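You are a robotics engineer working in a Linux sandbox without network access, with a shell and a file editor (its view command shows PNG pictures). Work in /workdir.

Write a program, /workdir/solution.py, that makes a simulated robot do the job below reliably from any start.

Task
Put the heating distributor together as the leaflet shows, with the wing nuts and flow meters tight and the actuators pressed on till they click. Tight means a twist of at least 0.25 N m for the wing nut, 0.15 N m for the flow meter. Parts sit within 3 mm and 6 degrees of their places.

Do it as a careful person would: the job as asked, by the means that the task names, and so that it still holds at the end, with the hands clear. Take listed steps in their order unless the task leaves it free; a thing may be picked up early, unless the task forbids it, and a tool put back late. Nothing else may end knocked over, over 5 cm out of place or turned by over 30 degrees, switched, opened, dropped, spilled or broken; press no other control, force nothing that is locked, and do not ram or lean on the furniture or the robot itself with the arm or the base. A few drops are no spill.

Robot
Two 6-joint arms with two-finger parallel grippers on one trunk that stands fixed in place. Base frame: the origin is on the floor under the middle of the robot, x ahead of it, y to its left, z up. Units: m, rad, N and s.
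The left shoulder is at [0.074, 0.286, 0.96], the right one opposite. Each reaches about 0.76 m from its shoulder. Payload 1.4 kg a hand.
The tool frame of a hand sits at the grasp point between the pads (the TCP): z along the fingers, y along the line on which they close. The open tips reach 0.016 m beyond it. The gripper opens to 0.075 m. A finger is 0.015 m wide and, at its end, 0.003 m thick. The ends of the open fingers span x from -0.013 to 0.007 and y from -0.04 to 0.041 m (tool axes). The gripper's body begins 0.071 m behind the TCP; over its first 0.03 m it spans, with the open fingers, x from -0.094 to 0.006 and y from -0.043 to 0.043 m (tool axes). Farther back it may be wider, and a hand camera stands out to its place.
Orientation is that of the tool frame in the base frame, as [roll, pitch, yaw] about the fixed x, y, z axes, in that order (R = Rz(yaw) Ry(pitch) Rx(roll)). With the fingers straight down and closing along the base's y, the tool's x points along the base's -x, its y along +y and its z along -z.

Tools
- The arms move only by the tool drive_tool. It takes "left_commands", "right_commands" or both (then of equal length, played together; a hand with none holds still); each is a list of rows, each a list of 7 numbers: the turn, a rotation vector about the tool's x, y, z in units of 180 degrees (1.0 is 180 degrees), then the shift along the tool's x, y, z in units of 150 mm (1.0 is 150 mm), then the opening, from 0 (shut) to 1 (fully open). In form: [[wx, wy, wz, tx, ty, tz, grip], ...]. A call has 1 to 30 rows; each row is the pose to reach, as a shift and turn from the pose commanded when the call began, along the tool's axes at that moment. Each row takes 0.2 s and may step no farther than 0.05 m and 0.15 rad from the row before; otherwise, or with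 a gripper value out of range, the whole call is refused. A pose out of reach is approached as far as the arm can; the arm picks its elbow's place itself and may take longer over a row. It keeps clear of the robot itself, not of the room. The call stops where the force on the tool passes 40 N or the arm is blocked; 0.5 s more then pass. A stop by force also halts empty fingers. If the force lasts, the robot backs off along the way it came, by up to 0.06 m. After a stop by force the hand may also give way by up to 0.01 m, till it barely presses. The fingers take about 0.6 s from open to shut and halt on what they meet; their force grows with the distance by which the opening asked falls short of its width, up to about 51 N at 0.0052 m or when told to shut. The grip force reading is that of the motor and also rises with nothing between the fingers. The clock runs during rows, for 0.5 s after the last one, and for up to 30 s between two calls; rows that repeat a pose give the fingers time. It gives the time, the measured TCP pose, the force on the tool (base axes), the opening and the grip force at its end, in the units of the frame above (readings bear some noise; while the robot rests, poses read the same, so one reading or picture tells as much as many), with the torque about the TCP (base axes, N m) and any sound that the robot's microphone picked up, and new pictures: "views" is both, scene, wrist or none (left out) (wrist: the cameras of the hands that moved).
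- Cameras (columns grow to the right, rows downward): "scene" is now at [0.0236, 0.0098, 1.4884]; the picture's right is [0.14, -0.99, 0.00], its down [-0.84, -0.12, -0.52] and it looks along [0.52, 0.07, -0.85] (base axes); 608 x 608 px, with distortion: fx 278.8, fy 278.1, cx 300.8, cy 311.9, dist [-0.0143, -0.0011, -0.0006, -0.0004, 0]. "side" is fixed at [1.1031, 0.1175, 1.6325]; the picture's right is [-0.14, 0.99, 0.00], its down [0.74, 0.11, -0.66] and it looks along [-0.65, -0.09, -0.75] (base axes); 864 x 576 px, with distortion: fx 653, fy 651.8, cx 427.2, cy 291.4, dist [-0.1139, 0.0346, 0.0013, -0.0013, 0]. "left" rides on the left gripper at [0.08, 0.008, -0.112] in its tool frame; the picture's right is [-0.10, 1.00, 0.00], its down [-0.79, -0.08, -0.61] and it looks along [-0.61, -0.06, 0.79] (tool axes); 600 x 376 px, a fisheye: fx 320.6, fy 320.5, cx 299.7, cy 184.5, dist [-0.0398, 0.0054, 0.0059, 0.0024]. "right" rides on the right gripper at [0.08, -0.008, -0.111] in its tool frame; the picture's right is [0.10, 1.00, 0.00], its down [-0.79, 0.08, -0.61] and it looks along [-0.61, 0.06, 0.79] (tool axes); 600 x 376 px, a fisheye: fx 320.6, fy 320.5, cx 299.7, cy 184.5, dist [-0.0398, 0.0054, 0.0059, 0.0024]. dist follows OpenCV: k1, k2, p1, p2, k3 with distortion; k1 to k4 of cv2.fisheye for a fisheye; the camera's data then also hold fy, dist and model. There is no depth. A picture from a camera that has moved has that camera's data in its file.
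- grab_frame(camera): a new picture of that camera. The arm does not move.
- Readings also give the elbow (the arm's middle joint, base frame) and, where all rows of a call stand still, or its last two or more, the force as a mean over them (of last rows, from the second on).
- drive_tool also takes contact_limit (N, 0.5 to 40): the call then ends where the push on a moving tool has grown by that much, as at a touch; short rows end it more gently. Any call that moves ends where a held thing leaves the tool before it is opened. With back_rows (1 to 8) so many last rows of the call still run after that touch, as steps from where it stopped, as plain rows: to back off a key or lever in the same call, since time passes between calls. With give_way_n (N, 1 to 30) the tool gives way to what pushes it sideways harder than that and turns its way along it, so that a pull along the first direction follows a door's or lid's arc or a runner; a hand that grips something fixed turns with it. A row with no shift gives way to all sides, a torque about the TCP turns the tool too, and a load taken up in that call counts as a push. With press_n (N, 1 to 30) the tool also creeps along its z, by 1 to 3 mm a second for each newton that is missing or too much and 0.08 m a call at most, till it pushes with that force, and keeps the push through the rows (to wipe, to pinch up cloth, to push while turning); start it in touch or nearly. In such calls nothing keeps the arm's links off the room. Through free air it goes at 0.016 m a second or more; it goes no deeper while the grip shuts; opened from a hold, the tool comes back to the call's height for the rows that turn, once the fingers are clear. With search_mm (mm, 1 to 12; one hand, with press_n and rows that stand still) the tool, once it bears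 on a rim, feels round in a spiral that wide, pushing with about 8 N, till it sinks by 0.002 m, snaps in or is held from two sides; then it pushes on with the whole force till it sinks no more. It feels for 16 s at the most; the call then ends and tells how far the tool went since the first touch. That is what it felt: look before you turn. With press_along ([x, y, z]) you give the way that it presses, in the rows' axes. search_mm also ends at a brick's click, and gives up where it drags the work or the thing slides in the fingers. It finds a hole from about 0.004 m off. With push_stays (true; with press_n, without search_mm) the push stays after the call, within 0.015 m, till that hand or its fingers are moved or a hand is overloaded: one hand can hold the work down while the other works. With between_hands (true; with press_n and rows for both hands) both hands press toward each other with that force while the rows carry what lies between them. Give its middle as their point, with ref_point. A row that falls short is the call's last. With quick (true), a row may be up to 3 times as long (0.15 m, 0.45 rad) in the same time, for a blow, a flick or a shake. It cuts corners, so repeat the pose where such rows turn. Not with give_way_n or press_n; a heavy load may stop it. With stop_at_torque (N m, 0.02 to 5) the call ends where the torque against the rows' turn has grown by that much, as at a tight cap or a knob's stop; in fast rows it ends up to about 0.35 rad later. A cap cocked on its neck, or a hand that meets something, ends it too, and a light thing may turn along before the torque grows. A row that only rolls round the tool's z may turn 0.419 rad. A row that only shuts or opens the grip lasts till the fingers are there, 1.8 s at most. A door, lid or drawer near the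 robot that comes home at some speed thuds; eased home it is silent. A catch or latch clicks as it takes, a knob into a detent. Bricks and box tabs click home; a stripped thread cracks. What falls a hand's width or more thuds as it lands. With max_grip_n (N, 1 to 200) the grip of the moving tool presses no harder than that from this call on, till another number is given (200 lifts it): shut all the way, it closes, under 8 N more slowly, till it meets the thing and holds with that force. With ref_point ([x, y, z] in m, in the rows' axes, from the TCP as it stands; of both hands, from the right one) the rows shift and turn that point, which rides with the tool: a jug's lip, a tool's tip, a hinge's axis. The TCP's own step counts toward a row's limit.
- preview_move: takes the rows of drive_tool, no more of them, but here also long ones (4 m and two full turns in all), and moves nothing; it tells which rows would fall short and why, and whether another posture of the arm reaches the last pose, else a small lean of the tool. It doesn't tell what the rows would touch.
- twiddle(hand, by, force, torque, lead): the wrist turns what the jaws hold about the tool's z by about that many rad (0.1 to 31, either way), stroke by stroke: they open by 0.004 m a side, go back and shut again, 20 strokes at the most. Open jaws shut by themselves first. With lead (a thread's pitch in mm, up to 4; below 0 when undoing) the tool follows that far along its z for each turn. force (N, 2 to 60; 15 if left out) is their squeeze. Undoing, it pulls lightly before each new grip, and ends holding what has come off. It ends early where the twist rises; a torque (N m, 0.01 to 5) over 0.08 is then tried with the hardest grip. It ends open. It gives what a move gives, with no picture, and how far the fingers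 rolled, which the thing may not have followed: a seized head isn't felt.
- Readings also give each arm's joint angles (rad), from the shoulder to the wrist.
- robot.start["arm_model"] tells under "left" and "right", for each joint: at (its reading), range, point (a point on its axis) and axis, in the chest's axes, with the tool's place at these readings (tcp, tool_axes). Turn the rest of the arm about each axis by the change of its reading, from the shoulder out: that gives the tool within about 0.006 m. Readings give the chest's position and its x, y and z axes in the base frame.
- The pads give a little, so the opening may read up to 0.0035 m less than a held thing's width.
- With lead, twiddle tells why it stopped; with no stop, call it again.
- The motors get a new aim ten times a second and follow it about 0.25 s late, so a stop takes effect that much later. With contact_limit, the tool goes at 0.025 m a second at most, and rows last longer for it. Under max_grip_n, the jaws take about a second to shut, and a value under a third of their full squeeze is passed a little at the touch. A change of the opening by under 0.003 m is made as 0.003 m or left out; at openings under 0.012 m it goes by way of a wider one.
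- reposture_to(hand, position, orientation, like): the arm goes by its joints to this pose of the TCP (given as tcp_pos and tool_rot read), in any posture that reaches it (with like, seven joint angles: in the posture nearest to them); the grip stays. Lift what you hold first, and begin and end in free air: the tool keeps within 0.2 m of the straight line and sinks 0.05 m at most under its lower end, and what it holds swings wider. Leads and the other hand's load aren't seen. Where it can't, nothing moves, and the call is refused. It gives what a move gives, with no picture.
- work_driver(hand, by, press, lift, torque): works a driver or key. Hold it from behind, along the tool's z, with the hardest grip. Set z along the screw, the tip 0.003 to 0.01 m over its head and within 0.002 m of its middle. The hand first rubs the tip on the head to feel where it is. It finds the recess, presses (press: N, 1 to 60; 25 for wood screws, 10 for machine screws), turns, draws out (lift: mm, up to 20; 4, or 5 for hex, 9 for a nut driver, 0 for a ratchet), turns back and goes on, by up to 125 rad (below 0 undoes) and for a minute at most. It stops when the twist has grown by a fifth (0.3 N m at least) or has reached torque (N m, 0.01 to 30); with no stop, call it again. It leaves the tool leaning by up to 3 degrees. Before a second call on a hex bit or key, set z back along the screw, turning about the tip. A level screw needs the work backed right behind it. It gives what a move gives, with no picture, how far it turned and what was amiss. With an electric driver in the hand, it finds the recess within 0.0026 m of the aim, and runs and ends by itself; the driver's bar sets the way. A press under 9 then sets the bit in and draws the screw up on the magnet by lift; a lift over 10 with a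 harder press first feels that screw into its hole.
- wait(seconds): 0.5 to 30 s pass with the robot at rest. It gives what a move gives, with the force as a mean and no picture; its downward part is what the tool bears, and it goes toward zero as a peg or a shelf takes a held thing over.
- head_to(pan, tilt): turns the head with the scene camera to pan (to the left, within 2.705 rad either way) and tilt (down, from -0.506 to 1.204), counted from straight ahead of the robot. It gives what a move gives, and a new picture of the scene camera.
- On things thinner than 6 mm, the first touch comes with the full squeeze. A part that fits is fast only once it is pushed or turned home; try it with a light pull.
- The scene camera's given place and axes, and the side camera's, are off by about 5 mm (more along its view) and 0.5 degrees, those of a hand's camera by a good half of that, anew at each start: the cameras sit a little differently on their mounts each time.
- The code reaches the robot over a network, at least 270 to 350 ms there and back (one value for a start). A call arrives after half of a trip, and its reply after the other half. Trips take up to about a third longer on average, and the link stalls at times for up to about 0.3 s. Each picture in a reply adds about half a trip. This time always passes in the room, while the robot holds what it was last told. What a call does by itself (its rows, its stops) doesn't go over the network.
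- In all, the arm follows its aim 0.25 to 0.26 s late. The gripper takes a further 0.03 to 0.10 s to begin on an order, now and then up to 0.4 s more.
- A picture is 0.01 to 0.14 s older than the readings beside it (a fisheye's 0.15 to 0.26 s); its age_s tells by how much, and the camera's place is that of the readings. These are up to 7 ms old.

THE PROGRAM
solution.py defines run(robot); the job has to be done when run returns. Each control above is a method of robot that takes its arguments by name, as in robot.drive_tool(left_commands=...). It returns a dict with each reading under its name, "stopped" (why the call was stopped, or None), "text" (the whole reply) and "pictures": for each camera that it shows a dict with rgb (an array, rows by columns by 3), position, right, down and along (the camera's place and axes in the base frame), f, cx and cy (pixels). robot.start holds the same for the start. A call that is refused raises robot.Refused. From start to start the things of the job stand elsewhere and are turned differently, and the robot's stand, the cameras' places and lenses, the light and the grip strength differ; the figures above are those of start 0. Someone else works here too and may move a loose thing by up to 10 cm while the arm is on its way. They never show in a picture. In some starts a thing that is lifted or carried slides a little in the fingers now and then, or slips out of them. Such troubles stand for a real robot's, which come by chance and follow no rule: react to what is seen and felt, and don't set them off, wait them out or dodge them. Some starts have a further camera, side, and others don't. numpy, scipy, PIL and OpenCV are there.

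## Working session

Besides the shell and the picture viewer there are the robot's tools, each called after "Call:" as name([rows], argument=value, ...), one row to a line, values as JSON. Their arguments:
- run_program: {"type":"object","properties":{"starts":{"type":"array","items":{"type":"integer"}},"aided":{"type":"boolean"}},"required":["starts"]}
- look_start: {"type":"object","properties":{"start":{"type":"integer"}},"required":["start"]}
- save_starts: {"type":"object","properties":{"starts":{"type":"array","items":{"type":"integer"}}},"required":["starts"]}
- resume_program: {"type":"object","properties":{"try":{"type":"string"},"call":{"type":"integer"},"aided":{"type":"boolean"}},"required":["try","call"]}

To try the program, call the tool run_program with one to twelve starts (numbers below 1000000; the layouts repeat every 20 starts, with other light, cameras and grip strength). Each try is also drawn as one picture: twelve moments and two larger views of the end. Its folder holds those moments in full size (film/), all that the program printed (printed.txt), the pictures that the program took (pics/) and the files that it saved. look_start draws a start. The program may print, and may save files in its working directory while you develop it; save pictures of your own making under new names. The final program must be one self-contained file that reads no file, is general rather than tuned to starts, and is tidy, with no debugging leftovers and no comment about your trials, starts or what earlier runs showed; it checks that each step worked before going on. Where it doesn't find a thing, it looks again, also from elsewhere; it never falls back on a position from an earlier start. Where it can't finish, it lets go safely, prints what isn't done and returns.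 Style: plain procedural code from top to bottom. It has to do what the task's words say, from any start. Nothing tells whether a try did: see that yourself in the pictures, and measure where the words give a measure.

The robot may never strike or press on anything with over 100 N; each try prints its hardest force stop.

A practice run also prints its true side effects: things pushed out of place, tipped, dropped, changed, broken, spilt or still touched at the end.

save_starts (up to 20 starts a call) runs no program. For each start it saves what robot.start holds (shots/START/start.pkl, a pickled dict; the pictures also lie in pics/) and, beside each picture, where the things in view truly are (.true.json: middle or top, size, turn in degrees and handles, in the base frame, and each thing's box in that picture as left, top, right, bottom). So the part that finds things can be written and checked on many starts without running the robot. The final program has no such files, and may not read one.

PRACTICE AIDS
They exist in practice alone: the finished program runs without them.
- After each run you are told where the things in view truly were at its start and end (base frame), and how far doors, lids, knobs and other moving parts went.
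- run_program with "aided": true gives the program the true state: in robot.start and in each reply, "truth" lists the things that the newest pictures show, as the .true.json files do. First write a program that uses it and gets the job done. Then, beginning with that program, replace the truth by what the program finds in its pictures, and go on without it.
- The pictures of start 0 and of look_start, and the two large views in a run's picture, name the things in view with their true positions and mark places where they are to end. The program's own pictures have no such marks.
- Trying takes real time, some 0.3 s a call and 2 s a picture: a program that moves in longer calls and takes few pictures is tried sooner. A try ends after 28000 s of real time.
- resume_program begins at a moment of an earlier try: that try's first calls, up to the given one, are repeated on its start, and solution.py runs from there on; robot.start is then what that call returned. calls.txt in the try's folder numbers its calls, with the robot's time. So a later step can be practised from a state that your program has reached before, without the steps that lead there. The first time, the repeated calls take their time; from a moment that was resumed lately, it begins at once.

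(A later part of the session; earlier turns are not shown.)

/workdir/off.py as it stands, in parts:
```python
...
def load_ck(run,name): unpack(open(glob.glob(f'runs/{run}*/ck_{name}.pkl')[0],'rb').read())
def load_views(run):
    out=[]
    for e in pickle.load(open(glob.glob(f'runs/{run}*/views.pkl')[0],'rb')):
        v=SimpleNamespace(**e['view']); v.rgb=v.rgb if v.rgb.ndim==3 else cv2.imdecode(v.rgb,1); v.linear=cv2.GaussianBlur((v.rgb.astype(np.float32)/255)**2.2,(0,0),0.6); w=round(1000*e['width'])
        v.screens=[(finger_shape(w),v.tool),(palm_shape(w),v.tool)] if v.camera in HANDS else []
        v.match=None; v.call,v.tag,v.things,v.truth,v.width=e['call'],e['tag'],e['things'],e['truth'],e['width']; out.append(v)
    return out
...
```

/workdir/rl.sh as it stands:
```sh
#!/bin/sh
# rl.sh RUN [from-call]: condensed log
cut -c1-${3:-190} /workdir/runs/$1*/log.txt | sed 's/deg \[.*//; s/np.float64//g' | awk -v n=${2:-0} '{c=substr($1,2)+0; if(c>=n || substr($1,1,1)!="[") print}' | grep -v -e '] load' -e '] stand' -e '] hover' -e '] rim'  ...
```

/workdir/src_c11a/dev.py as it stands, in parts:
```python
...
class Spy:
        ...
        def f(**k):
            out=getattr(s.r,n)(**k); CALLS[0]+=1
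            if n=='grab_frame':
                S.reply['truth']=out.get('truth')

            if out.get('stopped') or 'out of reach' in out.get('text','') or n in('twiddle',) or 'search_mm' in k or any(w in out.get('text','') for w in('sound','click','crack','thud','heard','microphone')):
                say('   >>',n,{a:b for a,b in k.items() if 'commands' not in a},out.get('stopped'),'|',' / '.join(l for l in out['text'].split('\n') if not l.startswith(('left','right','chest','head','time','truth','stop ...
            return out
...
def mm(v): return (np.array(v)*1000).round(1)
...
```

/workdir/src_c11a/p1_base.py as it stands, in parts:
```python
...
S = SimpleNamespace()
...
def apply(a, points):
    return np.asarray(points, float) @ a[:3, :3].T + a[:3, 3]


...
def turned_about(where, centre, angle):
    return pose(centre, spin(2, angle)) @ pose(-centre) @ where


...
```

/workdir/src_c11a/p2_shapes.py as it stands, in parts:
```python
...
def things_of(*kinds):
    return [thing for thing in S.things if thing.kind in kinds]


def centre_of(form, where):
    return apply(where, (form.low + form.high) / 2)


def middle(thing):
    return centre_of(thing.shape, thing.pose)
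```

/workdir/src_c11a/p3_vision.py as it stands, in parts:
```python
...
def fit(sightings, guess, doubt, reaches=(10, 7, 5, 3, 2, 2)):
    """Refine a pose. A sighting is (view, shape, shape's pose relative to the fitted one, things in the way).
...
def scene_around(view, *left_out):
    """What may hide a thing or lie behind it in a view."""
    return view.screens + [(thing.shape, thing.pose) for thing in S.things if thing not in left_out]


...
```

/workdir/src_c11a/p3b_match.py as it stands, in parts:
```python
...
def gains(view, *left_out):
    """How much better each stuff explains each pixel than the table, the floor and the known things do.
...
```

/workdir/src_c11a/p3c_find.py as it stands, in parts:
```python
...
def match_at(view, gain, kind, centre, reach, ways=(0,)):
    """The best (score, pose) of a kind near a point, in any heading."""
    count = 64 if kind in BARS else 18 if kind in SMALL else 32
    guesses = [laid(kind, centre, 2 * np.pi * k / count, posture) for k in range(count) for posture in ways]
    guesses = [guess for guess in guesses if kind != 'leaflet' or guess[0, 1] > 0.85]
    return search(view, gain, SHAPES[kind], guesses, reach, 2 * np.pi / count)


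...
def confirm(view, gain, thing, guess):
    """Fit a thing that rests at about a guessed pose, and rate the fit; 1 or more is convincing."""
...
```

```bash
cd /workdir && for r in 042_start0 042_start3 042_start13 042_start14 043_start12 043_start15 043_start19 043_start4; do echo $r $(ls -la --time-style=full-iso runs/$r/ck_cal.pkl runs/$r/log.txt | awk '{print substr($7,1,8)}') $(tail -1 runs/$r/log.txt | cut -c1-14); grep -E 'plan strap|PECK strap 0' runs/$r/log.txt | cut -c1-150; done; ./rl.sh 045_start24 201 200 | awk -F'[[ ]' '$2<233' | cut -c1-170 | head -30; cat kin.sh; ls /tmp/kin* *.out 2>/dev/null
```

```text
042_start0 06:31:32 07:32:15 [1611 t3538] c
[172 t402] plan strap left 1  0.022 [-0.  2. 21.] 0.0 25/63 -> 25/63 [0.5418 0.1662 0.8146] 4.8
[192 t441] PECK strap 0 [-0. -0.] [0.1 0.1] False 2.2 ('true', array([-0. ,  2. , 31.5]), (90.0, 0))
[207 t464] plan strap right 1  0.022 [ 0. -1. 21.] 0.0 30/68 -> 30/68 [ 0.5392 -0.0445  0.8132] 5.4
[233 t520] PECK strap 0 [-0. -0.] [-0.4  0.4] False 0.6 ('true', array([ -1. , -11. ,  30.5]), (-90.0, 1))
[486 t896] plan strap right 1  0.022 [ 0. -1. 21.] 0.0 30/68 -> 30/68 [ 0.5398 -0.0456  0.8147] 8.7
[512 t939] PECK strap 0 [-0. -0.] [-0.5 -0.2] False 0.6 ('true', array([-1. , -2. , 31.5]), (-90.0, 1))
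042_start3 06:31:41 07:15:34 [1047 t2582] c
[137 t336] plan strap left 1  0.022 [ 0.  5. 20.] 0.0 5/43 -> 5/43 [0.5122 0.3109 0.8141] 4.0
[159 t382] PECK strap 0 [-0. -0.] [-0.3 -0.2] True -7.5 ('true', array([-1.4, -0.3, 21.5]), (-95.0, 1))
[166 t393] plan strap left 1  0.022 [-0. -4. 21.] 0.0 15/53 -> 15/53 [0.4923 0.1021 0.8135] 4.1
[183 t427] PECK strap 0 [-0. -0.] [0.3 0.6] True -9.6 ('true', array([-0.5, -0.9, 19.5]), (84.0, 2))
042_start13 06:31:37 06:52:35 [614 t1584] SE
[128 t329] plan strap left 1  0.022 [ 0.  5. 20.] 0.0 5/43 -> 5/43 [0.5071 0.3152 0.8144] 4.0
[133 t351] plan strap left 1  0.022 [ 0.  5. 20.] 0.0 5/43 -> 5/43 [0.5071 0.3152 0.8144] 4.0
[151 t388] PECK strap 0 [-0. -0.] [ 0.  -0.2] True -8.3 ('true', array([-0.3, -0.7, 21.5]), (-86.0, 1))
[158 t400] plan strap left 1  0.022 [ 0.  3. 21.] 0.0 20/58 -> 20/58 [0.5202 0.1033 0.8131] 4.2
[181 t445] PECK strap 0 [-0. -0.] [-0.1 -0.4] False -0.4 ('true', array([ 0. , -3.3, 31.5]), (94.0, 2))
042_start14 06:31:42 07:18:47 [1216 t2852] c
[165 t407] plan strap left 1  0.022 [-0. -4. 21.] 0.0 11/49 -> 10/48 [0.5143 0.2951 0.814 ] 4.5
[182 t443] plan strap left 1  0.022 [-0. -4. 21.] 0.0 10/48 -> 10/48 [0.5143 0.2951 0.814 ] 4.1
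[199 t474] PECK strap 0 [-0. -0.] [-0.2 -0.1] True -7.9 ('true', array([ 0.8, -1.5, 20.5]), (93.0, 1))
[206 t486] plan strap left 1  0.022 [-0. -3. 21.] 0.0 20/58 -> 20/58 [0.5244 0.0846 0.8125] 4.5
[223 t519] PECK strap 0 [-0. -0.] [0.1 0.6] True -6.3 ('true', array([ 0.1, -1.5, 21.5]), (93.0, 1))
043_start12 08:33:38 09:25:52 [1479 t3248] c
[169 t419] plan strap left 1  0.022 [-0. -3. 21.] 0.0 20/58 -> 20/58 [0.3909 0.1364 0.8147] 4.8
[189 t457] PECK strap 0 [-0. -0.] [0.4 0.4] True -8.4 ('true', array([-1. ,  0.9, 19.5]), (-179.0, 2))
[196 t468] plan strap left 1  0.022 [ 1.  0. 22.] 8.6 36/73 -> 36/73 [0.6011 0.1408 0.8141] 9.4
[223 t518] PECK strap 0 [-0. -0.] [-0.2  0.1] False -0.5 ('true', array([ 2.1,  5.1, 31.5]), (-179.0, 7))
[472 t892] plan strap left 1  0.022 [-1.  2. 20.] 8.6 51/88 -> 51/88 [0.6011 0.1399 0.8159] 10.6
[499 t938] PECK strap 0 [-0. -0.] [-0.4  0.1] True -11.5 ('true', array([-1. , -0.8, 18.5]), (-179.0, 1))
043_start15 08:33:37 10:06:24 [2386 t4534] S
[181 t438] plan strap left 1  0.022 [ 0. -1. 21.] 0.0 30/68 -> 30/68 [0.5648 0.0545 0.8155] 5.9
[204 t482] PECK strap 0 [-0. -0.] [ 0.1 -0.2] True -14.3 ('true', array([-0. , -1.4, 16.5]), (72.0, 2))
[211 t495] plan strap left 1  0.022 [ 1.  0. 22.] 8.6 36/73 -> 36/73 [0.6242 0.2565 0.8131] 10.2
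[232 t535] PECK strap 0 [-0. -0.] [0.2 0.5] True -10.5 ('true', array([-0.7,  0.1, 18.5]), (72.0, 11))
043_start19 08:33:36 09:27:02 [1430 t2968] S
[242 t620] plan strap left 1  0.022 [ 0. -2. 21.] 0.0 25/63 -> 25/63 [0.5934 0.2146 0.8143] 4.8
[264 t666] PECK strap 0 [-0. -0.] [ 0.2 -0.2] True -9.8 ('true', array([ 0. , -1. , 18.5]), (90.0, 1))
[273 t682] plan strap left 1  0.022 [ 0.  1. 20.] 0.0 40/78 -> 40/78 [0.5901 0.0048 0.8135] 6.9
[363 t930] plan strap left 1  0.022 [-0. -1. 20.] 0.0 40/78 -> 40/78 [0.5901 0.0048 0.8135] 6.9
[391 t987] PECK strap 0 [-0. -0.] [-0.8 -0.3] True -6.4 ('true', array([ 1. , -1. , 24.5]), (-90.0, 179))
043_start4 08:33:44 09:21:28 [1171 t3282] S
[189 t487] plan strap left 1  0.022 [ 0. -3. 20.] 0.0 30/8 -> 30/8 [0.4562 0.1584 0.8132] 4.3
[217 t538] PECK strap 0 [-0. -0.] [-0.2 -0.4] True -7.6 ('true', array([ 1. , -1. , 21.5]), (179.0, 2))
[224 t551] plan strap left 1  0.022 [ 4.  1. 23.] 25.8 39/70 -> 39/70 [0.6658 0.1558 0.8129] 22.8
[252 t608] PECK strap 0 [-0. -0.] [ 0.1 -0.1] True -9.5 ('true', array([ 1. , -0. , 19.5]), (179.0, 3))
[201 t483] PLACED strap 0.93 0.03 63 [ 0.8 -0.8 -0.3] [-0.  -0.   0.1] ([0.458, 0.158, 0.822], 179.0, 0)
[201 t483] DONE strap ([0.458, 0.158, 0.822], 179.0, 0)
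[201 t483] checkpoint strap1
[201 t483] plan strap left 1  0.022 [ 5.  2. 23.] 25.8 35/66 -> 36/66 [0.669  0.1555 0.8131] 22.4
[204 t498] track strap 0.65 0.79 83 shown 0.81 0 [ 1.8 -4.5  0.1] mm [-0.2  0.3 -0.1] deg
[207 t503] track strap 0.60 0.77 74 shown 0.81 0 [ 2.4 -5.1 -0.2] mm [-0.6  0.3 -0.9] deg
[214 t514] at grasp [-0.7  1.1 -2. ] mm [ 0.   0.1 -0. ] deg
[215 t516] closed 0.0213 56.7 ([-2.4, 1.2, 0.0], [-0.01, -0.06, -0.01])
[229 t541] likeness 0
[230 t543]   lower 0.5 8.8 [-2.9, -0.1, 1.9]
[231 t545]   lower 2.5 2.6 [-8.6, 1.5, 2.2]
[232 t545] PECK strap 0 [-0. -0.] [0.2 0. ] False -5.4 ('true', array([ 0. ,  2. , 28.5]), (178.0, 63))
#!/bin/bash
export OMP_NUM_THREADS=1; cd /workdir
timeout 560 python3 kin.py 0 2 4 6 8 10 12 14 16 18 > t1.txt 2>&1 &
timeout 560 python3 kin.py 1 3 5 7 9 11 13 15 17 19 > t2.txt 2>&1; wait
cat t1.txt t2.txt | grep -v -E -e 'plan [a-z ]* [123]  ' -e 'stroke plan' -e 'WHY.*goal' -e 'plan.* rough' | cut -c1-${1:-150} | sed 's/^ *1 //' | head -${2:-70}
```

```bash
cd /workdir && cat sv.py | head -30; python3 sv.py 045_start24 3 0.8 c211 c213 c218 c221 c225 c230 c217 c220 c222 c223 c224 c216 | head
```

```text
"""sv.py RUN cols scale [tags/indices]: stored views with the models drawn in"""
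from off import *
V=load_views(sys.argv[1]); cols=int(sys.argv[2]); sc=float(sys.argv[3]); sel=sys.argv[4:]
crop=None
if sel and sel[0].startswith('crop='): crop=[int(int(a)*sc) for a in sel[0][5:].split(',')]; sel=sel[1:]
plain='plain' in sel; sel=[a for a in sel if a!='plain']
ims=[]
for i,v in enumerate(V):
    if sel and v.tag not in sel and 'c%d'%v.call not in sel and str(i) not in sel: continue
    im=draw(v,[] if plain else [(SHAPES[k],P) for k,P in v.things],sc)
    if crop: im=im[crop[1]:crop[3],crop[0]:crop[2]]
    ims.append(label(im,'%d c%d %s'%(i,v.call,v.tag)))
grid(ims,cols); print(len(V),len(ims))
163 2
```

```bash
cd /workdir && cat rl.sh; awk -F'[[ ]' '$2>=214 && $2<233' runs/045_start24/log.txt | cut -c1-220 | head -20; python3 sv.py 045_start24 2 1 c217 c218 c219 c220 c221 c222 c223 c224 c207 c225 c226
```

```text
#!/bin/sh
# rl.sh RUN [from-call]: condensed log
cut -c1-${3:-190} /workdir/runs/$1*/log.txt | sed 's/deg \[.*//; s/np.float64//g' | awk -v n=${2:-0} '{c=substr($1,2)+0; if(c>=n || substr($1,1,1)!="[") print}' | grep -v -e '] load' -e '] stand' -e '] hover' -e '] rim' -e '] LAND'
[214 t514] at grasp [-0.7  1.1 -2. ] mm [ 0.   0.1 -0. ] deg
[215 t516] closed 0.0213 56.7 ([-2.4, 1.2, 0.0], [-0.01, -0.06, -0.01])
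[217 t519] load 0.35 36 [-0.2 -0.9 -0.7] mm [-0.   2.  -0.4] deg slid 0.52 50 [-1.3  1.6 -1.3] mm [-0.3  0.5  0.5] deg
[217 t519] rim [0.5 2.3 0. ] 0.81
[219 t526] stand 0.73 563 [-1.2 -1.2  1.3] mm [ 0.7  0.2 -0.2] deg [0.1 0.2 0.1 1.4 1.  1. ]
[219 t526] load 0.4 29 [ 0. -0. -0.] mm [0.  0.5 0. ] deg slid 0.39 28 [ 0.3  1.  -0.5] mm [-0.2 -0.  -0.2] deg
[219 t526] rim [-0.5  0.8  0. ] 0.79
[219 t526] hover [ 6.4 -6.4 -0.8] mm [-0.6 -1.8 -0.5] deg ([0.661, 0.164, 0.849], -180.0, 2)
[225 t534] stand 0.71 516 [ 0.4  0.9 -0.1] mm [ 0.1 -0.   0.1] deg [0.1 0.2 0.2 1.5 1.1 1. ]
[225 t534] load 0.36 24 [0.1 0.2 0.1] mm [0.  0.2 0.2] deg slid 0.39 26 [ 0.5  0.1 -0.6] mm [-0.1 -0.  -0.3] deg
[225 t534] rim [-0.2  0.8  0. ] 0.79
[225 t534] hover [ 0.8  0.7 -0.4] mm [ 0.2 -0.1  0.2] deg ([0.666, 0.157, 0.848], 179.0, 1)
[229 t541] likeness 0
[230 t543]   lower 0.5 8.8 [-2.9, -0.1, 1.9]
[231 t545]   lower 2.5 2.6 [-8.6, 1.5, 2.2]
[232 t545] PECK strap 0 [-0. -0.] [0.2 0. ] False -5.4 ('true', array([ 0. ,  2. , 28.5]), (178.0, 63))
163 4
```

View /workdir/v/a.png

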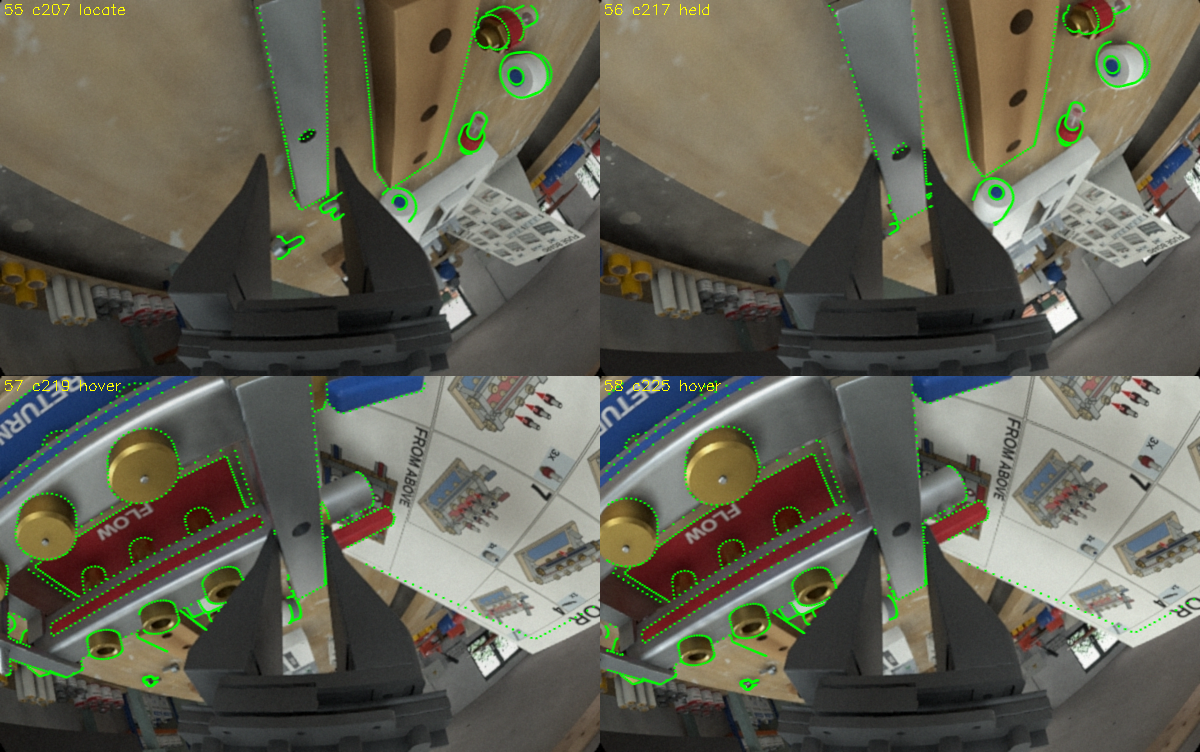

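```bash
cd /workdir && awk -F'[[ ]' '$2>=631 && $2<700' runs/045_start24/log.txt | cut -c1-150 | grep -v -e 'posture' | head -30; sed -n '/^def look_at/,/^def get_bearings/p' src/p5_calib.py; python3 sv.py 045_start24 3 0.75 $(for i in $(seq 640 676); do echo c$i; done)
```

```text
[631 t1137] SETBACK the strap does not go into its seat
[634 t1147]   lower 1 5.3 [-5.1, -0.9, 5.3]
[637 t1152] laid ([0.604, 0.341, 0.751], 29.0, 90)
[639 t1158] rim [ 0.2 -1.2  0. ] 0.41
[639 t1158] rim [-0.2  1.   0. ] 0.41
[639 t1158] rim [-0.8 -4.2  0. ] 0.42
[639 t1158] rim [ 1.  -0.2  0. ] 0.44
[639 t1158] rim [-0.5 10.5  0. ] 0.42
[639 t1158] rim [-1.  -7.2  0. ] 0.43
[639 t1158] rim [1. 3. 0.] 0.39
[639 t1158] rim [ 0.5 -0.2  0. ] 0.41
[639 t1158] rim [-0.8 -2.7  0. ] 0.42
[639 t1158] rim [ 1.  -0.2  0. ] 0.44
[639 t1158] locate strap 0.48 0.48 75 0 [-2.8  4.6  0. ] mm [-0.1  0.1 -0.8] deg
[641 t1166] rim [-1. -8.  0.] 0.51
[641 t1166] rim [  0.8 -12.5   0. ] 0.32
[641 t1166] rim [-0.8  8.3  0. ] 0.55
[641 t1166] rim [-1. 16.  0.] 0.48
[641 t1166] rim [-1.   5.5  0. ] 0.32
[641 t1166] rim [-1.  -1.2  0. ] 0.31
[641 t1166] rim [ -1. -15.   0.] 0.48
[641 t1166] locate strap 0.40 0.11 52 0 [-5.8  4.1 -0.6] mm [ 0.  -0.  -1.1] deg
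[641 t1166] rest 0.78 93 [ 0.6  8.5 -0.3] mm [ 0.  -0.  -1.2] deg
[644 t1178] rim [ 0.  -9.7  0. ] 0.28
[644 t1178] rim [ -1. -16.   0.] 0.0
[644 t1178] rim [ -1. -16.   0.] 0.0
[644 t1178] locate strap 0.70 0.62 146 2 [ 8.  10.3 10.5] mm [ 44.2 -78.5  -1.1] deg
[651 t1202] rim [-1.   9.8  0. ] 0.39
[651 t1202] rim [-1. 16.  0.] 0.37
[651 t1202] rim [ 1.  -5.5  0. ] 0.3
def look_at(target, roll, distance):
    """A picture of a place from the nearer hand, or None if it cannot get there."""
    hand = min(HANDS, key=lambda name: radius(name, target))
    for farther, tilt in itertools.product((0, 0.06, 0.14), (0, 0.2, 0.4, 0.6, 0.8)):
        q = viewpoint(hand, target, distance + farther, roll, tilt)
        if q is not None and arm_gap(hand, q, 0.075) > 0.025:
            travel(hand, q, 0.028, 0.075)
            return look(hand)
    return None


def inspect(thing):
    """Look at a loose thing from close by, from several sides if need be. Returns whether it is there."""
    found = False
    for roll in (0, 1.5, -1.5):
        expected = middle(thing)
        view = look_at(expected, roll, 0.28 if thing.kind in BARS else 0.22)
        if view:
            there = locate(view, thing)
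            found |= there
            observe(view, thing)
            snap(view, 'inspect')
            plain = in_sight(view, thing, thing.pose) > (0.6 if there else 0.9)
            if plain and (np.linalg.norm(middle(thing) - expected) < 0.035 if there else roll):
                break
    return found


def tell_posture(thing):
    """Find which way up a strap lies: only in its true posture do the fits from several sides agree."""
    views = [view for view in (look_at(middle(thing), roll, 0.22) for roll in (0, 1.5, -1.5)) if view]
    options = []
    for way in range(len(postures(thing.kind))) if len(views) > 1 else ():
        fits = [confirm(view, gain, thing, match_at(view, gain, thing.kind, middle(thing), 0.03, [way])[1])
                for view, gain in ((view, gains(view, thing)) for view in views)]
        sideways = [centre_of(thing.shape, found.pose) @ np.cross(Z, thing.pose[:3, 1]) for found in fits]
        merit = np.mean([found.share + found.score for found in fits]) - 40 * min(0.015, np.ptp(sideways))
        say('posture', way, mm(np.ptp(sideways)), [(round(found.share, 2), round(float(found.score), 2)) for found in fits], round(merit, 2), near(thing))
        options.append((merit, way, max(fits, key=lambda found: found.share + found.score).pose))
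    for view in views:
        snap(view, 'posture')
    if options:
        _, thing.tumbled, thing.pose = max(options, key=lambda option: option[0])


def find_again(thing):
    """Search for a thing that is not where it was: from the head, then with the hands all over the table."""
    ways, last = range(len(postures(thing.kind))), middle(thing)
    for hand in HANDS:
        park(hand)
    view = look('scene')
    snap(view, 'again')
    for _, where in candidates(view, thing.kind, 6, ways, [thing])[:3]:
        thing.pose, thing.seen = where, 1.0
        if inspect(thing):
            return
    spots = np.array(list(itertools.product(np.arange(0.28, 0.8, 0.12), np.arange(-0.45, 0.8, 0.17), [TABLE])))
    for spot in sorted(spots[on_map(S.table, spots) > 0], key=lambda spot: np.linalg.norm(spot - last))[:20]:
        view = look_at(spot, 0, 0.26)
        for _, where in candidates(view, thing.kind, 3, ways, [thing]) if view else []:
            thing.pose, thing.seen = where, 1.0
            if locate(view, thing):
                return
    raise Setback('the %s is nowhere to be seen' % thing.kind)


def get_bearings():
163 14
```

View /workdir/v/a.png

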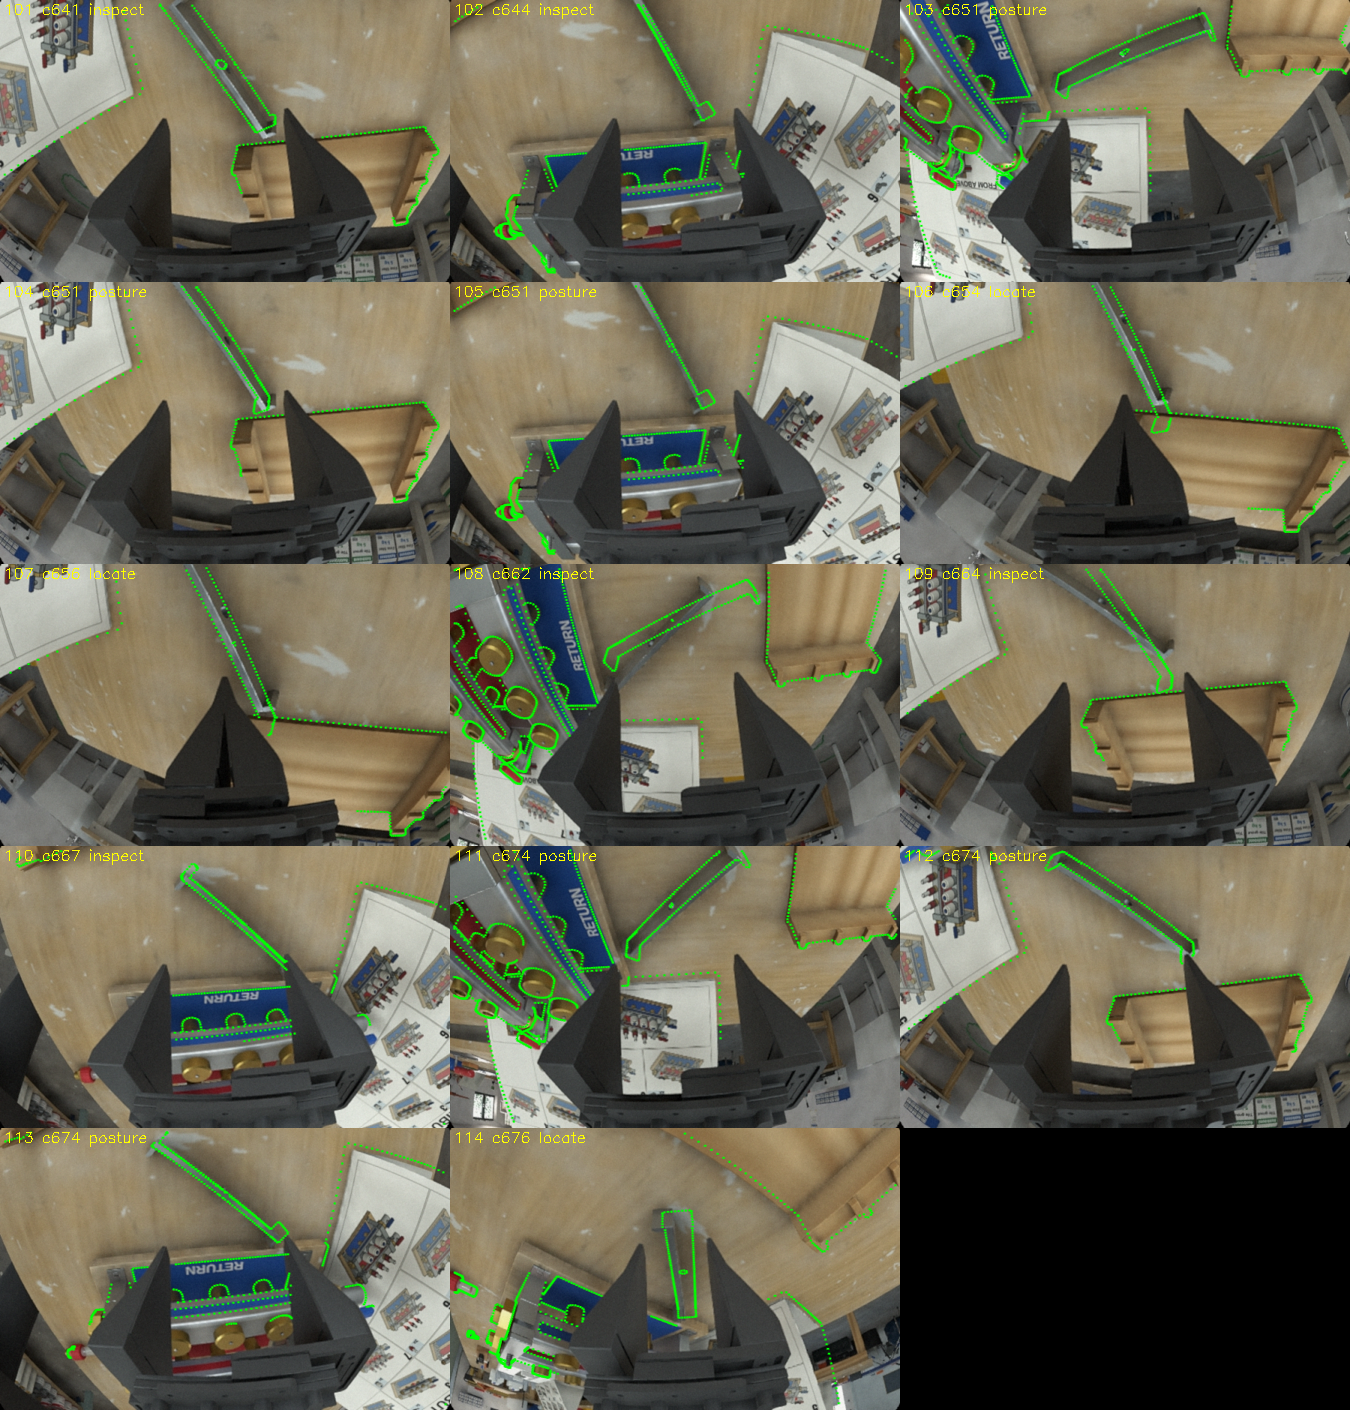

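```bash
cd /workdir && sed -n '/^def confirm/,$p' src/p3c_find.py; cat src/p3b_match.py; sed -n '/^def fit(/,/^def find_rim/p' src/p3_vision.py; grep -n "strap" src/p2_shapes.py
```

```text
def confirm(view, gain, thing, guess):
    """Fit a thing that rests at about a guessed pose, and rate the fit; 1 or more is convincing."""
    up = np.abs(guess[2, :3])
    doubt = np.r_[0.004 - 0.002 * up, (0.045 if thing.kind in BARS else 0.015) + 0.08 * up]
    found = fit_thing(view, thing, doubt, (8, 5, 3, 2, 2), guess)
    found.pose = centred(view, thing.kind, found.pose)
    found.score = slide(view, gain, thing.shape, found.pose, 0, 1)[0] / max(0.45, in_sight(view, thing, found.pose)) ** 0.3
    found.rating = min(found.share / 0.4, found.hits / 22, found.score / (0.1 if thing.kind in BARS else 0.3),
                       (found.share + found.score) / (0.8 if thing.kind in BARS else 1))
    return found


def track(view, thing):
    """Refit a thing in a close picture, as far as it shows. Returns whether it may still lie about where it was."""
    gain, shown = gains(view, thing), in_sight(view, thing, thing.pose)
    found = confirm(view, gain, thing, thing.pose)
    if found.rating < 1.2 and shown > 0.4:
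        guesses = [turned_about(thing.pose, middle(thing), turn) for turn in (-0.15, 0, 0.15)]
        starts = [search(view, gain, thing.shape, guesses, 0.01, 0.15)[1]]
        starts += [match_at(view, gain, 'nut', middle(thing), 0.02, [way])[1] for way in range(5) if thing.kind == 'nut']
        other = max((confirm(view, gain, thing, start) for start in starts), key=lambda other: other.share + other.score)
        found = other if other.rating > 0.7 and other.share + other.score > found.share + found.score + 0.2 else found
    say('track', thing.kind, '%.2f %.2f %d' % (found.share, found.score, found.hits), 'shown %.2f' % shown, posture_of(thing.kind, found.pose), err(thing.pose, found.pose))
    close = apart(found.pose, thing.pose)[0] < 0.004 and found.hits > 25
    clear = found.rating >= 0.7 or found.share > (0.3 if close else 0.4) and found.hits > 22 and found.score > 0.08
    if clear:
        thing.pose = found.pose
    return clear or shown < 0.35 or found.rating > 0.55


def locate(view, thing):
    """Find a loose thing in a hand's picture, in any posture. Returns whether it lies there, or close by."""
    gain, centre, reach = gains(view, thing), middle(thing), max(0.025, KINDS[thing.kind][3])
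    found = confirm(view, gain, thing, settled(thing.kind, thing.pose))
    spots = [centre] + [spot for spot in patches(view, gain, thing.kind, 4) if 0.02 < np.linalg.norm((spot - centre)[:2]) < 0.15]
    for spot, way in itertools.product(spots, range(len(postures(thing.kind)))):
        if found.rating < 1.3 or spot is centre and (thing.kind == 'nut' or thing.seen == 1 and way == 0):
            other = confirm(view, gain, thing, match_at(view, gain, thing.kind, spot, reach, [way])[1])
            if other.rating >= 1 and (found.rating < 1 or other.share + other.score > found.share + found.score + 0.03):
                found = other
    found.rating -= 0.1 * sum(np.linalg.norm(centre_of(thing.shape, found.pose) - blank) < 0.015 for blank in S.blanks)
    say('locate', thing.kind, '%.2f %.2f %d' % (found.share, found.score, found.hits), posture_of(thing.kind, found.pose), err(thing.pose, found.pose))
    if found.rating >= 1:
        thing.pose, thing.seen = found.pose, np.linalg.norm(found.pose[:3, 3] - view.pose[:3, 3])
    return found.rating >= 1


def observe(view, *left_out):
    """Refit the loose things that a hand's picture shows better than earlier ones did."""
    for rest in things_of('rest'):
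        if np.linalg.norm(middle(rest) - view.pose[:3, 3]) < 0.36 and in_frame(view, apply(rest.pose, rest.shape.corners)).mean() > 0.7:
            found = fit_thing(view, rest, (0.006, 0.006, 0.001, 0.004, 0.004, 0.03), (14, 10, 8, 5, 3, 2, 2))
            say('rest', round(found.share, 2), found.hits, err(rest.pose, found.pose))
            rest.pose = levelled(found.pose) if found.share > 0.45 and found.hits > 35 else rest.pose
    for thing in things_of('holder', 'strap', *BARS, *SMALL):
        distance = np.linalg.norm(middle(thing) - view.pose[:3, 3])
        if thing.place is None and thing not in left_out + (S.arm[view.camera].load,):
            if distance < min(0.4, thing.seen - 0.03) and in_sight(view, thing, thing.pose) > 0.8:
                locate(view, thing)
# ---------------------------------------------------------------- searching a picture for a shape

def matches(view):
    """How well each stuff explains each pixel, from 0 to 1."""
    if view.match is None:
        tint = tints(255 * view.linear ** (1 / 2.2))
        sample = tint[::4, ::4].reshape(-1, 3)
        woody = sample[(np.abs(sample - [0.14, -0.28, 4.8]) < [0.13, 0.14, 0.7]).all(1)]
        if len(woody) > 1200 or view.camera not in S.balance:
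            S.balance[view.camera] = np.median(np.vstack([woody, [0.12, -0.22, 4.8]]), 0).astype(np.float32)
        tint -= S.balance[view.camera]
        misfit = np.array([np.square((tint - mean) / spread) @ np.ones(3, np.float32) for mean, spread in zip(TINT, SPREAD)])
        view.match = np.exp((misfit.min(0) - misfit) / 4)
    return view.match


def gains(view, *left_out):
    """How much better each stuff explains each pixel than the table, the floor and the known things do.

    The hand's layer tells which pixels are not hidden by it.
    """
    rows, columns = view.rgb.shape[:2]
    at = np.stack(np.meshgrid(np.arange(1, columns + 2, 3), np.arange(1, rows + 2, 3)), -1)
    eye, directions = view.pose[:3, 3], rays(view, at.reshape(-1, 2))
    depth, stuff = cast(scene_around(view, *left_out), eye, directions)
    ground = eye + directions * (TABLE - eye[2]) / np.minimum(directions[:, 2:], -1e-3)
    stuff[np.isinf(depth) & (on_map(S.table, ground) < -0.01)] = STEEL
    stuff = stuff.reshape(at.shape[:2]).repeat(3, 0).repeat(3, 1)[:rows, :columns]
    match = matches(view)
    explained = np.max([match[k] * cv2.dilate(np.uint8(stuff == k), np.ones((3, 3))) for k in np.unique(stuff)], 0)
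    gain = np.where(stuff == WOOD, match - explained, np.maximum(match - 1.4 * explained, -0.4) * (stuff != HAND))
    gain[HAND] = stuff != HAND
    return np.pad(gain[:, 1:-1, 1:-1], ((0, 0), (1, 1), (1, 1)))


def template(view, form, where):
    """Points on a shape and just round it as the camera sees it, with their stuffs and weights."""
    eye, corners = view.pose[:3, 3], apply(where, form.corners)
    ahead = corners.mean(0) - eye
    across = unit(np.cross(ahead, where[:3, np.argmax(form.high - form.low)] + 0.01 * Z))
    axes = np.array([across, unit(np.cross(ahead, across))])
    flat = (corners - eye) @ axes.T * (ahead @ ahead / np.maximum((corners - eye) @ ahead, 0.3 * ahead @ ahead))[:, None]
    pitch = np.sqrt(np.prod(np.ptp(flat, axis=0)) / 500)
    grid = np.stack(np.meshgrid(*[np.arange(low - 3 * pitch, high + 3 * pitch, pitch)
                                  for low, high in zip(flat.min(0), flat.max(0))]), -1)
    directions = unit(ahead + grid.reshape(-1, 2) @ axes)
    depth, stuff = cast([(form, where)], eye, directions)
    spread = cv2.dilate(stuff.reshape(grid.shape[:2]).astype(np.uint8), np.ones((5, 5))).ravel()
    inside, ring = stuff != WOOD, (stuff == WOOD) & (spread != WOOD)
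    stuff = np.where(inside, stuff, spread)
    weight = inside / np.sqrt(np.bincount(stuff[inside], minlength=len(TINT)) + 1)[stuff]
    weight = 0.6 * weight / weight.sum() - 0.4 * ring / ring.sum()
    points = eye + directions * np.where(np.isfinite(depth), depth, ahead @ ahead / (directions @ ahead))[:, None]
    return points[weight != 0], stuff[weight != 0], weight[weight != 0]


def slide(view, gain, form, guess, reach, count):
    """The best score, at most 1, of a pose slid over the table by up to `reach`, and that pose."""
    points, stuff, weight = template(view, form, guess)
    sight = unit(points.mean(0) - view.pose[:3, 3])
    ahead, sag = unit(sight * [1, 1, 0]), 0.15 * (view.camera in HANDS) * np.hypot(*sight[:2])
    ways = reach * np.array([np.cross(Z, ahead), (sag * Z - sight[2] * ahead) / np.hypot(sight[2], np.sqrt(0.15 * sag))])
    anchors = pixels(view, points + (np.array(list(itertools.product((-1, 0, 1), repeat=2))) @ ways)[:, None])
    steps = np.linspace(-1, 1, count)
    blend = np.column_stack([steps * (steps - 1) / 2, 1 - steps ** 2, steps * (steps + 1) / 2])
    column, row = np.moveaxis(np.rint(np.tensordot(np.kron(blend, blend), anchors, 1)).astype(int), -1, 0)
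    row, column = row.clip(0, gain.shape[1] - 1), column.clip(0, gain.shape[2] - 1)
    scores = gain[stuff, row, column] @ weight / np.maximum(0.5, gain[HAND, row, column] @ weight.clip(0) / 0.6) ** 0.7
    return scores.max(), pose(steps[list(divmod(scores.argmax(), count))] @ ways) @ guess


def search(view, gain, form, guesses, reach, turn):
    """The best (score, pose) near guesses that lie `turn` apart in heading."""
    stride = 0.3 * np.sort(form.high - form.low)[1]
    found = [slide(view, gain, form, guess, reach, 2 * int(reach / stride + 0.99) + 1) for guess in guesses]
    for keep, part in ((4, 1 / 3), (1, 1 / 9)):
        found = [slide(view, gain, form, turned_about(where, centre_of(form, where), k * part * turn), 4 * part * stride, 9)
                 for _, where in sorted(found, key=lambda pair: -pair[0])[:keep] for k in (-1, 0, 1)]
    return max(found, key=lambda pair: pair[0])


def fit(sightings, guess, doubt, reaches=(10, 7, 5, 3, 2, 2)):
    """Refine a pose. A sighting is (view, shape, shape's pose relative to the fitted one, things in the way).

    `doubt` is the spread of the guess along and about its own axes; the whole outline may also look a little fat
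    or lean. Gives the pose, the share and number of outline samples that agree, and the pose's covariance.
    """
    where, prior = guess, np.diag(1 / np.square([*doubt, 0.7]))
    for reach in reaches:
        parts = []
        for view, form, relative, others in sightings:
            motion, off, clear = find_edges(view, form, where @ relative, others, reach)
            pull = motion[:, :3] @ relative[:3, :3].T
            turn = motion[:, 3:] @ relative[:3, :3].T + np.cross(relative[:3, 3], pull)
            parts.append(np.column_stack([pull, turn, np.ones(len(off)), off, clear]))
        parts = np.vstack(parts)
        motion, off, clear = parts[:, :7], parts[:, 7], parts[:, 8]
        step, strayed = np.zeros(7), np.r_[to_vector(inverse(guess) @ where), 0]
        for scale in np.geomspace(reach, max(0.5, reach / 5), 6):
            weight = clear / (1 + ((off - motion @ step) / scale) ** 2) ** 2 / max(1, reach / 3) ** 2
            information = motion.T @ (motion * weight[:, None]) + prior
            step = np.linalg.solve(information, motion.T @ (weight * off) - prior @ strayed)
        where = where @ from_vector(step[:6])
    hits = ((np.abs(off - motion @ step) < 1) & (clear > 0.2)).sum()
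    return SimpleNamespace(pose=where, share=hits / max(1, len(off)), hits=hits, spread=np.linalg.inv(information)[:6, :6], fat=step[6])


def scene_around(view, *left_out):
    """What may hide a thing or lie behind it in a view."""
    return view.screens + [(thing.shape, thing.pose) for thing in S.things if thing not in left_out]


def fit_thing(view, thing, doubt, reaches=(10, 7, 5, 3, 2, 2), guess=None):
    sighting = (view, thing.shape, np.eye(4), scene_around(view, thing))
    return fit([sighting], thing.pose if guess is None else guess, doubt, reaches)


def find_rim(view, where, radius, reach):
92:def strap_shape():
139:SHAPES = {'stand': stand_shape(), 'red bar': bar_shape(RED), 'blue bar': bar_shape(BLUE), 'strap': strap_shape(),
```

```bash
cd /workdir && sed -n 92,100p src/p2_shapes.py; grep -n "0.105" src/p2_shapes.py; cat > t_post.py <<'E'
from off import *
def say(*a): pass
def best_posture(thing,views,verbose):
    gain=[gains(view,thing) for view in views]
    sightings=[(view,thing.shape,np.eye(4),scene_around(view,thing)) for view in views]
    options=[]
    for way in range(3):
        guesses=[match_at(view,g,'strap',middle(thing),0.03,[way])[1] for view,g in zip(views,gain)]
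        guesses+= [turned_about(guess,apply(guess,0.0135*Z),np.pi) for guess in guesses if way==2]
        best=[]
        for guess in guesses:
            up=np.abs(guess[2,:3])
            joint=fit(sightings,guess,np.r_[0.006-0.005*up,0.005+0.1*up],(14,10,8,5,3)).pose
            fits=[confirm(view,g,thing,joint) for view,g in zip(views,gain)]
            sideways=[centre_of(thing.shape,f.pose)@np.cross(Z,joint[:3,1]) for f in fits]
            best.append((round(np.mean([f.share+f.score for f in fits])-40*min(.015,np.ptp(sideways)),2),round(np.mean([f.share for f in fits]),2),round(float(np.mean([f.score for f in fits])),2),mm(np.ptp(sideways)),centre_of(thing.shape,joint)[:2].round(3)))
        print('   ',way,*max(best,key=lambda b:b[0]),[float(b[0]) for b in best])
for RUN in sys.argv[1:]:
    load_ck(RUN,'cal'); V=[v for v in load_views(RUN) if v.tag=='posture']
    for c in sorted({v.call for v in V})[:2 if '045' in RUN else 9]:
        vs=[v for v in V if v.call==c]; v=vs[-1]
        for t,(k,P) in zip(S.things,v.things): t.pose=P
        look=apply(v.pose,.22*Z); th=min(things_of('strap'),key=lambda t:np.linalg.norm(middle(t)-look))
        tr=min([t for t in v.truth if t['name']=='clamp strap'],key=lambda t:np.linalg.norm(t['centre']-middle(th)))
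        print(RUN,c,tr['centre'],tr['tilt']); t0=time.process_time(); best_posture(th,vs,1); print('    %.1fs'%(time.process_time()-t0))
E
OMP_NUM_THREADS=1 python3 t_post.py 045_start24 044_start1 044_start3 2>&1 | cut -c1-150 | head -50
```

```text
def strap_shape():
    """Origin on the table under the hole, length along y."""
    hole = [(4.9 * np.cos(a), 4.9 * np.sin(a)) for a in np.linspace(0, 2 * np.pi, 13)]
    rim = [(11, 0), (11, 6), (11, 77), (0, 77), (-11, 77), (-11, 6), (-11, 0)]
    rim += [(-x, -y) for x, y in rim[1:]]
    plate = [solid([(x, y, z) for x, y in hole[k:k + 2] + rim[k:k + 2] for z in (12, 15)], STEEL) for k in range(12)]
    return shape(plate + [box((-11, 11), (side * 74, side * 77), (0, 12), STEEL) for side in (-1, 1)])


045_start24 651 [0.604, 0.341, 0.751] 90
Traceback (most recent call last):
  File "/workdir/t_post.py", line 25, in <module>
    print(RUN,c,tr['centre'],tr['tilt']); t0=time.process_time(); best_posture(th,vs,1); print('    %.1fs'%(time.process_time()-t0))
                                                                  ~~~~~~~~~~~~^^^^^^^^^
  File "/workdir/t_post.py", line 14, in best_posture
    fits=[confirm(view,g,thing,joint) for view,g in zip(views,gain)]
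          ~~~~~~~^^^^^^^^^^^^^^^^^^^^
  File "src/p3c_find.py", line 167, in confirm
    found.pose = centred(view, thing.kind, found.pose)
                 ~~~~~~~^^^^^^^^^^^^^^^^^^^^^^^^^^^^^^
  File "src/p3_vision.py", line 198, in centred
    say('rim', mm(step), round(float(clear), 2))
    ~~~^^^^^^^^^^^^^^^^^^^^^^^^^^^^^^^^^^^^^^^^^
  File "src/dev.py", line 8, in say
    print('[%d t%.0f]'%(CALLS[0],S.reply['time']),*a,file=LOGF); LOGF.flush()
                                 ^^^^^^^
AttributeError: 'types.SimpleNamespace' object has no attribute 'reply'
```

```bash
cd /workdir && sed -i 's/^from off import \*/import sys; exec(open("off.py").read())/' t_post.py && OMP_NUM_THREADS=1 python3 t_post.py 045_start24 044_start1 044_start3 2>&1 | cut -c1-150 | head -50; sed -n '/^def centred/,$p' src/p3_vision.py
```

```text
045_start24 651 [0.604, 0.341, 0.751] 90
    0 0.35 0.27 0.23 3.7 [0.617 0.338] [0.35, 0.21, 0.32]
    1 0.24 0.18 0.25 4.6 [0.622 0.339] [0.24, 0.23, -0.06]
    2 0.99 0.55 0.56 2.9 [0.604 0.341] [0.99, 0.74, 0.63, 0.83, 0.7, 0.65]
    4.6s
045_start24 674 [0.568, 0.315, 0.751] 90
    0 0.42 0.27 0.16 0.3 [0.57  0.316] [0.42, 0.21, 0.2]
    1 0.51 0.35 0.2 0.9 [0.574 0.322] [0.49, 0.5, 0.51]
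    2 0.85 0.45 0.49 2.3 [0.567 0.312] [0.85, 0.47, 0.77, 0.37, 0.78, 0.77]
    4.9s
044_start1 74 [0.313, -0.132, 0.747] 0
    0 1.66 0.85 0.86 1.4 [ 0.314 -0.131] [1.66, 1.66, 1.65]
    1 1.64 0.8 0.85 0.4 [ 0.314 -0.131] [1.64, 1.63, 1.64]
    2 0.95 0.41 0.55 0.2 [ 0.315 -0.131] [0.94, 0.83, 0.95, 0.84, 0.9, 0.84]
    4.8s
044_start1 105 [0.333, -0.181, 0.747] 180
    0 1.43 0.76 0.87 5.1 [ 0.332 -0.178] [1.43, 1.4, 1.4]
    1 1.72 0.86 0.89 0.7 [ 0.334 -0.18 ] [1.72, 1.71, 1.7]
    2 0.86 0.46 0.53 3.3 [ 0.331 -0.178] [0.84, 0.74, 0.86, 0.71, 0.6, 0.69]
    4.6s
044_start3 68 [0.311, 0.328, 0.747] 0
    0 1.69 0.85 0.89 1.3 [0.312 0.329] [1.69, 1.69, 1.68]
    1 1.48 0.78 0.84 3.4 [0.312 0.329] [1.48, 1.48, 1.48]
    2 0.85 0.51 0.48 3.4 [0.31  0.332] [0.69, 0.69, 0.85, 0.53, 0.53, 0.67]
    4.6s
044_start3 77 [0.311, 0.328, 0.747] 0
    0 1.67 0.84 0.89 1.7 [0.312 0.329] [1.66, 1.67, 1.66]
    1 1.45 0.75 0.84 3.5 [0.313 0.329] [1.45, 1.44, 1.42]
    2 0.92 0.59 0.47 3.7 [0.311 0.326] [0.91, 0.92, 0.78, 0.76, 0.75, 0.52]
    4.4s
044_start3 86 [0.318, 0.123, 0.747] 0
    0 1.65 0.81 0.88 0.9 [0.319 0.121] [1.65, 1.64, 1.62]
    1 1.64 0.79 0.88 0.8 [0.319 0.121] [1.63, 1.64, 1.6]
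    2 0.95 0.48 0.53 1.5 [0.318 0.119] [0.92, 0.71, 0.95, 0.74, 0.9, 0.79]
    4.6s
044_start3 116 [0.356, 0.156, 0.751] 90
    0 0.61 0.43 0.24 1.5 [0.359 0.161] [0.59, 0.61, 0.2]
    1 0.6 0.41 0.24 1.1 [0.359 0.152] [0.6, 0.49, 0.56]
    2 1.04 0.5 0.59 1.1 [0.358 0.155] [1.04, 0.74, 1.04, 0.86, 0.77, 0.87]
    4.4s
def centred(view, kind, where):
    """A strap's outline tells little about its place along its length: shift its pose to where its hole is seen."""
    facing = unit(view.pose[:3, 3] - where[:3, 3]) @ where[:3, 2]
    if kind != 'strap' or abs(facing) < 0.35:
        return where
    step, clear = find_rim(view, where @ pose(Z * (0.015 if facing > 0 else 0.012)), 0.0047, (0.001, 0.016))
    say('rim', mm(step), round(float(clear), 2))
    return where @ pose(step * (clear > (0.38 if abs(step[1]) < 0.004 else 0.45)))
```

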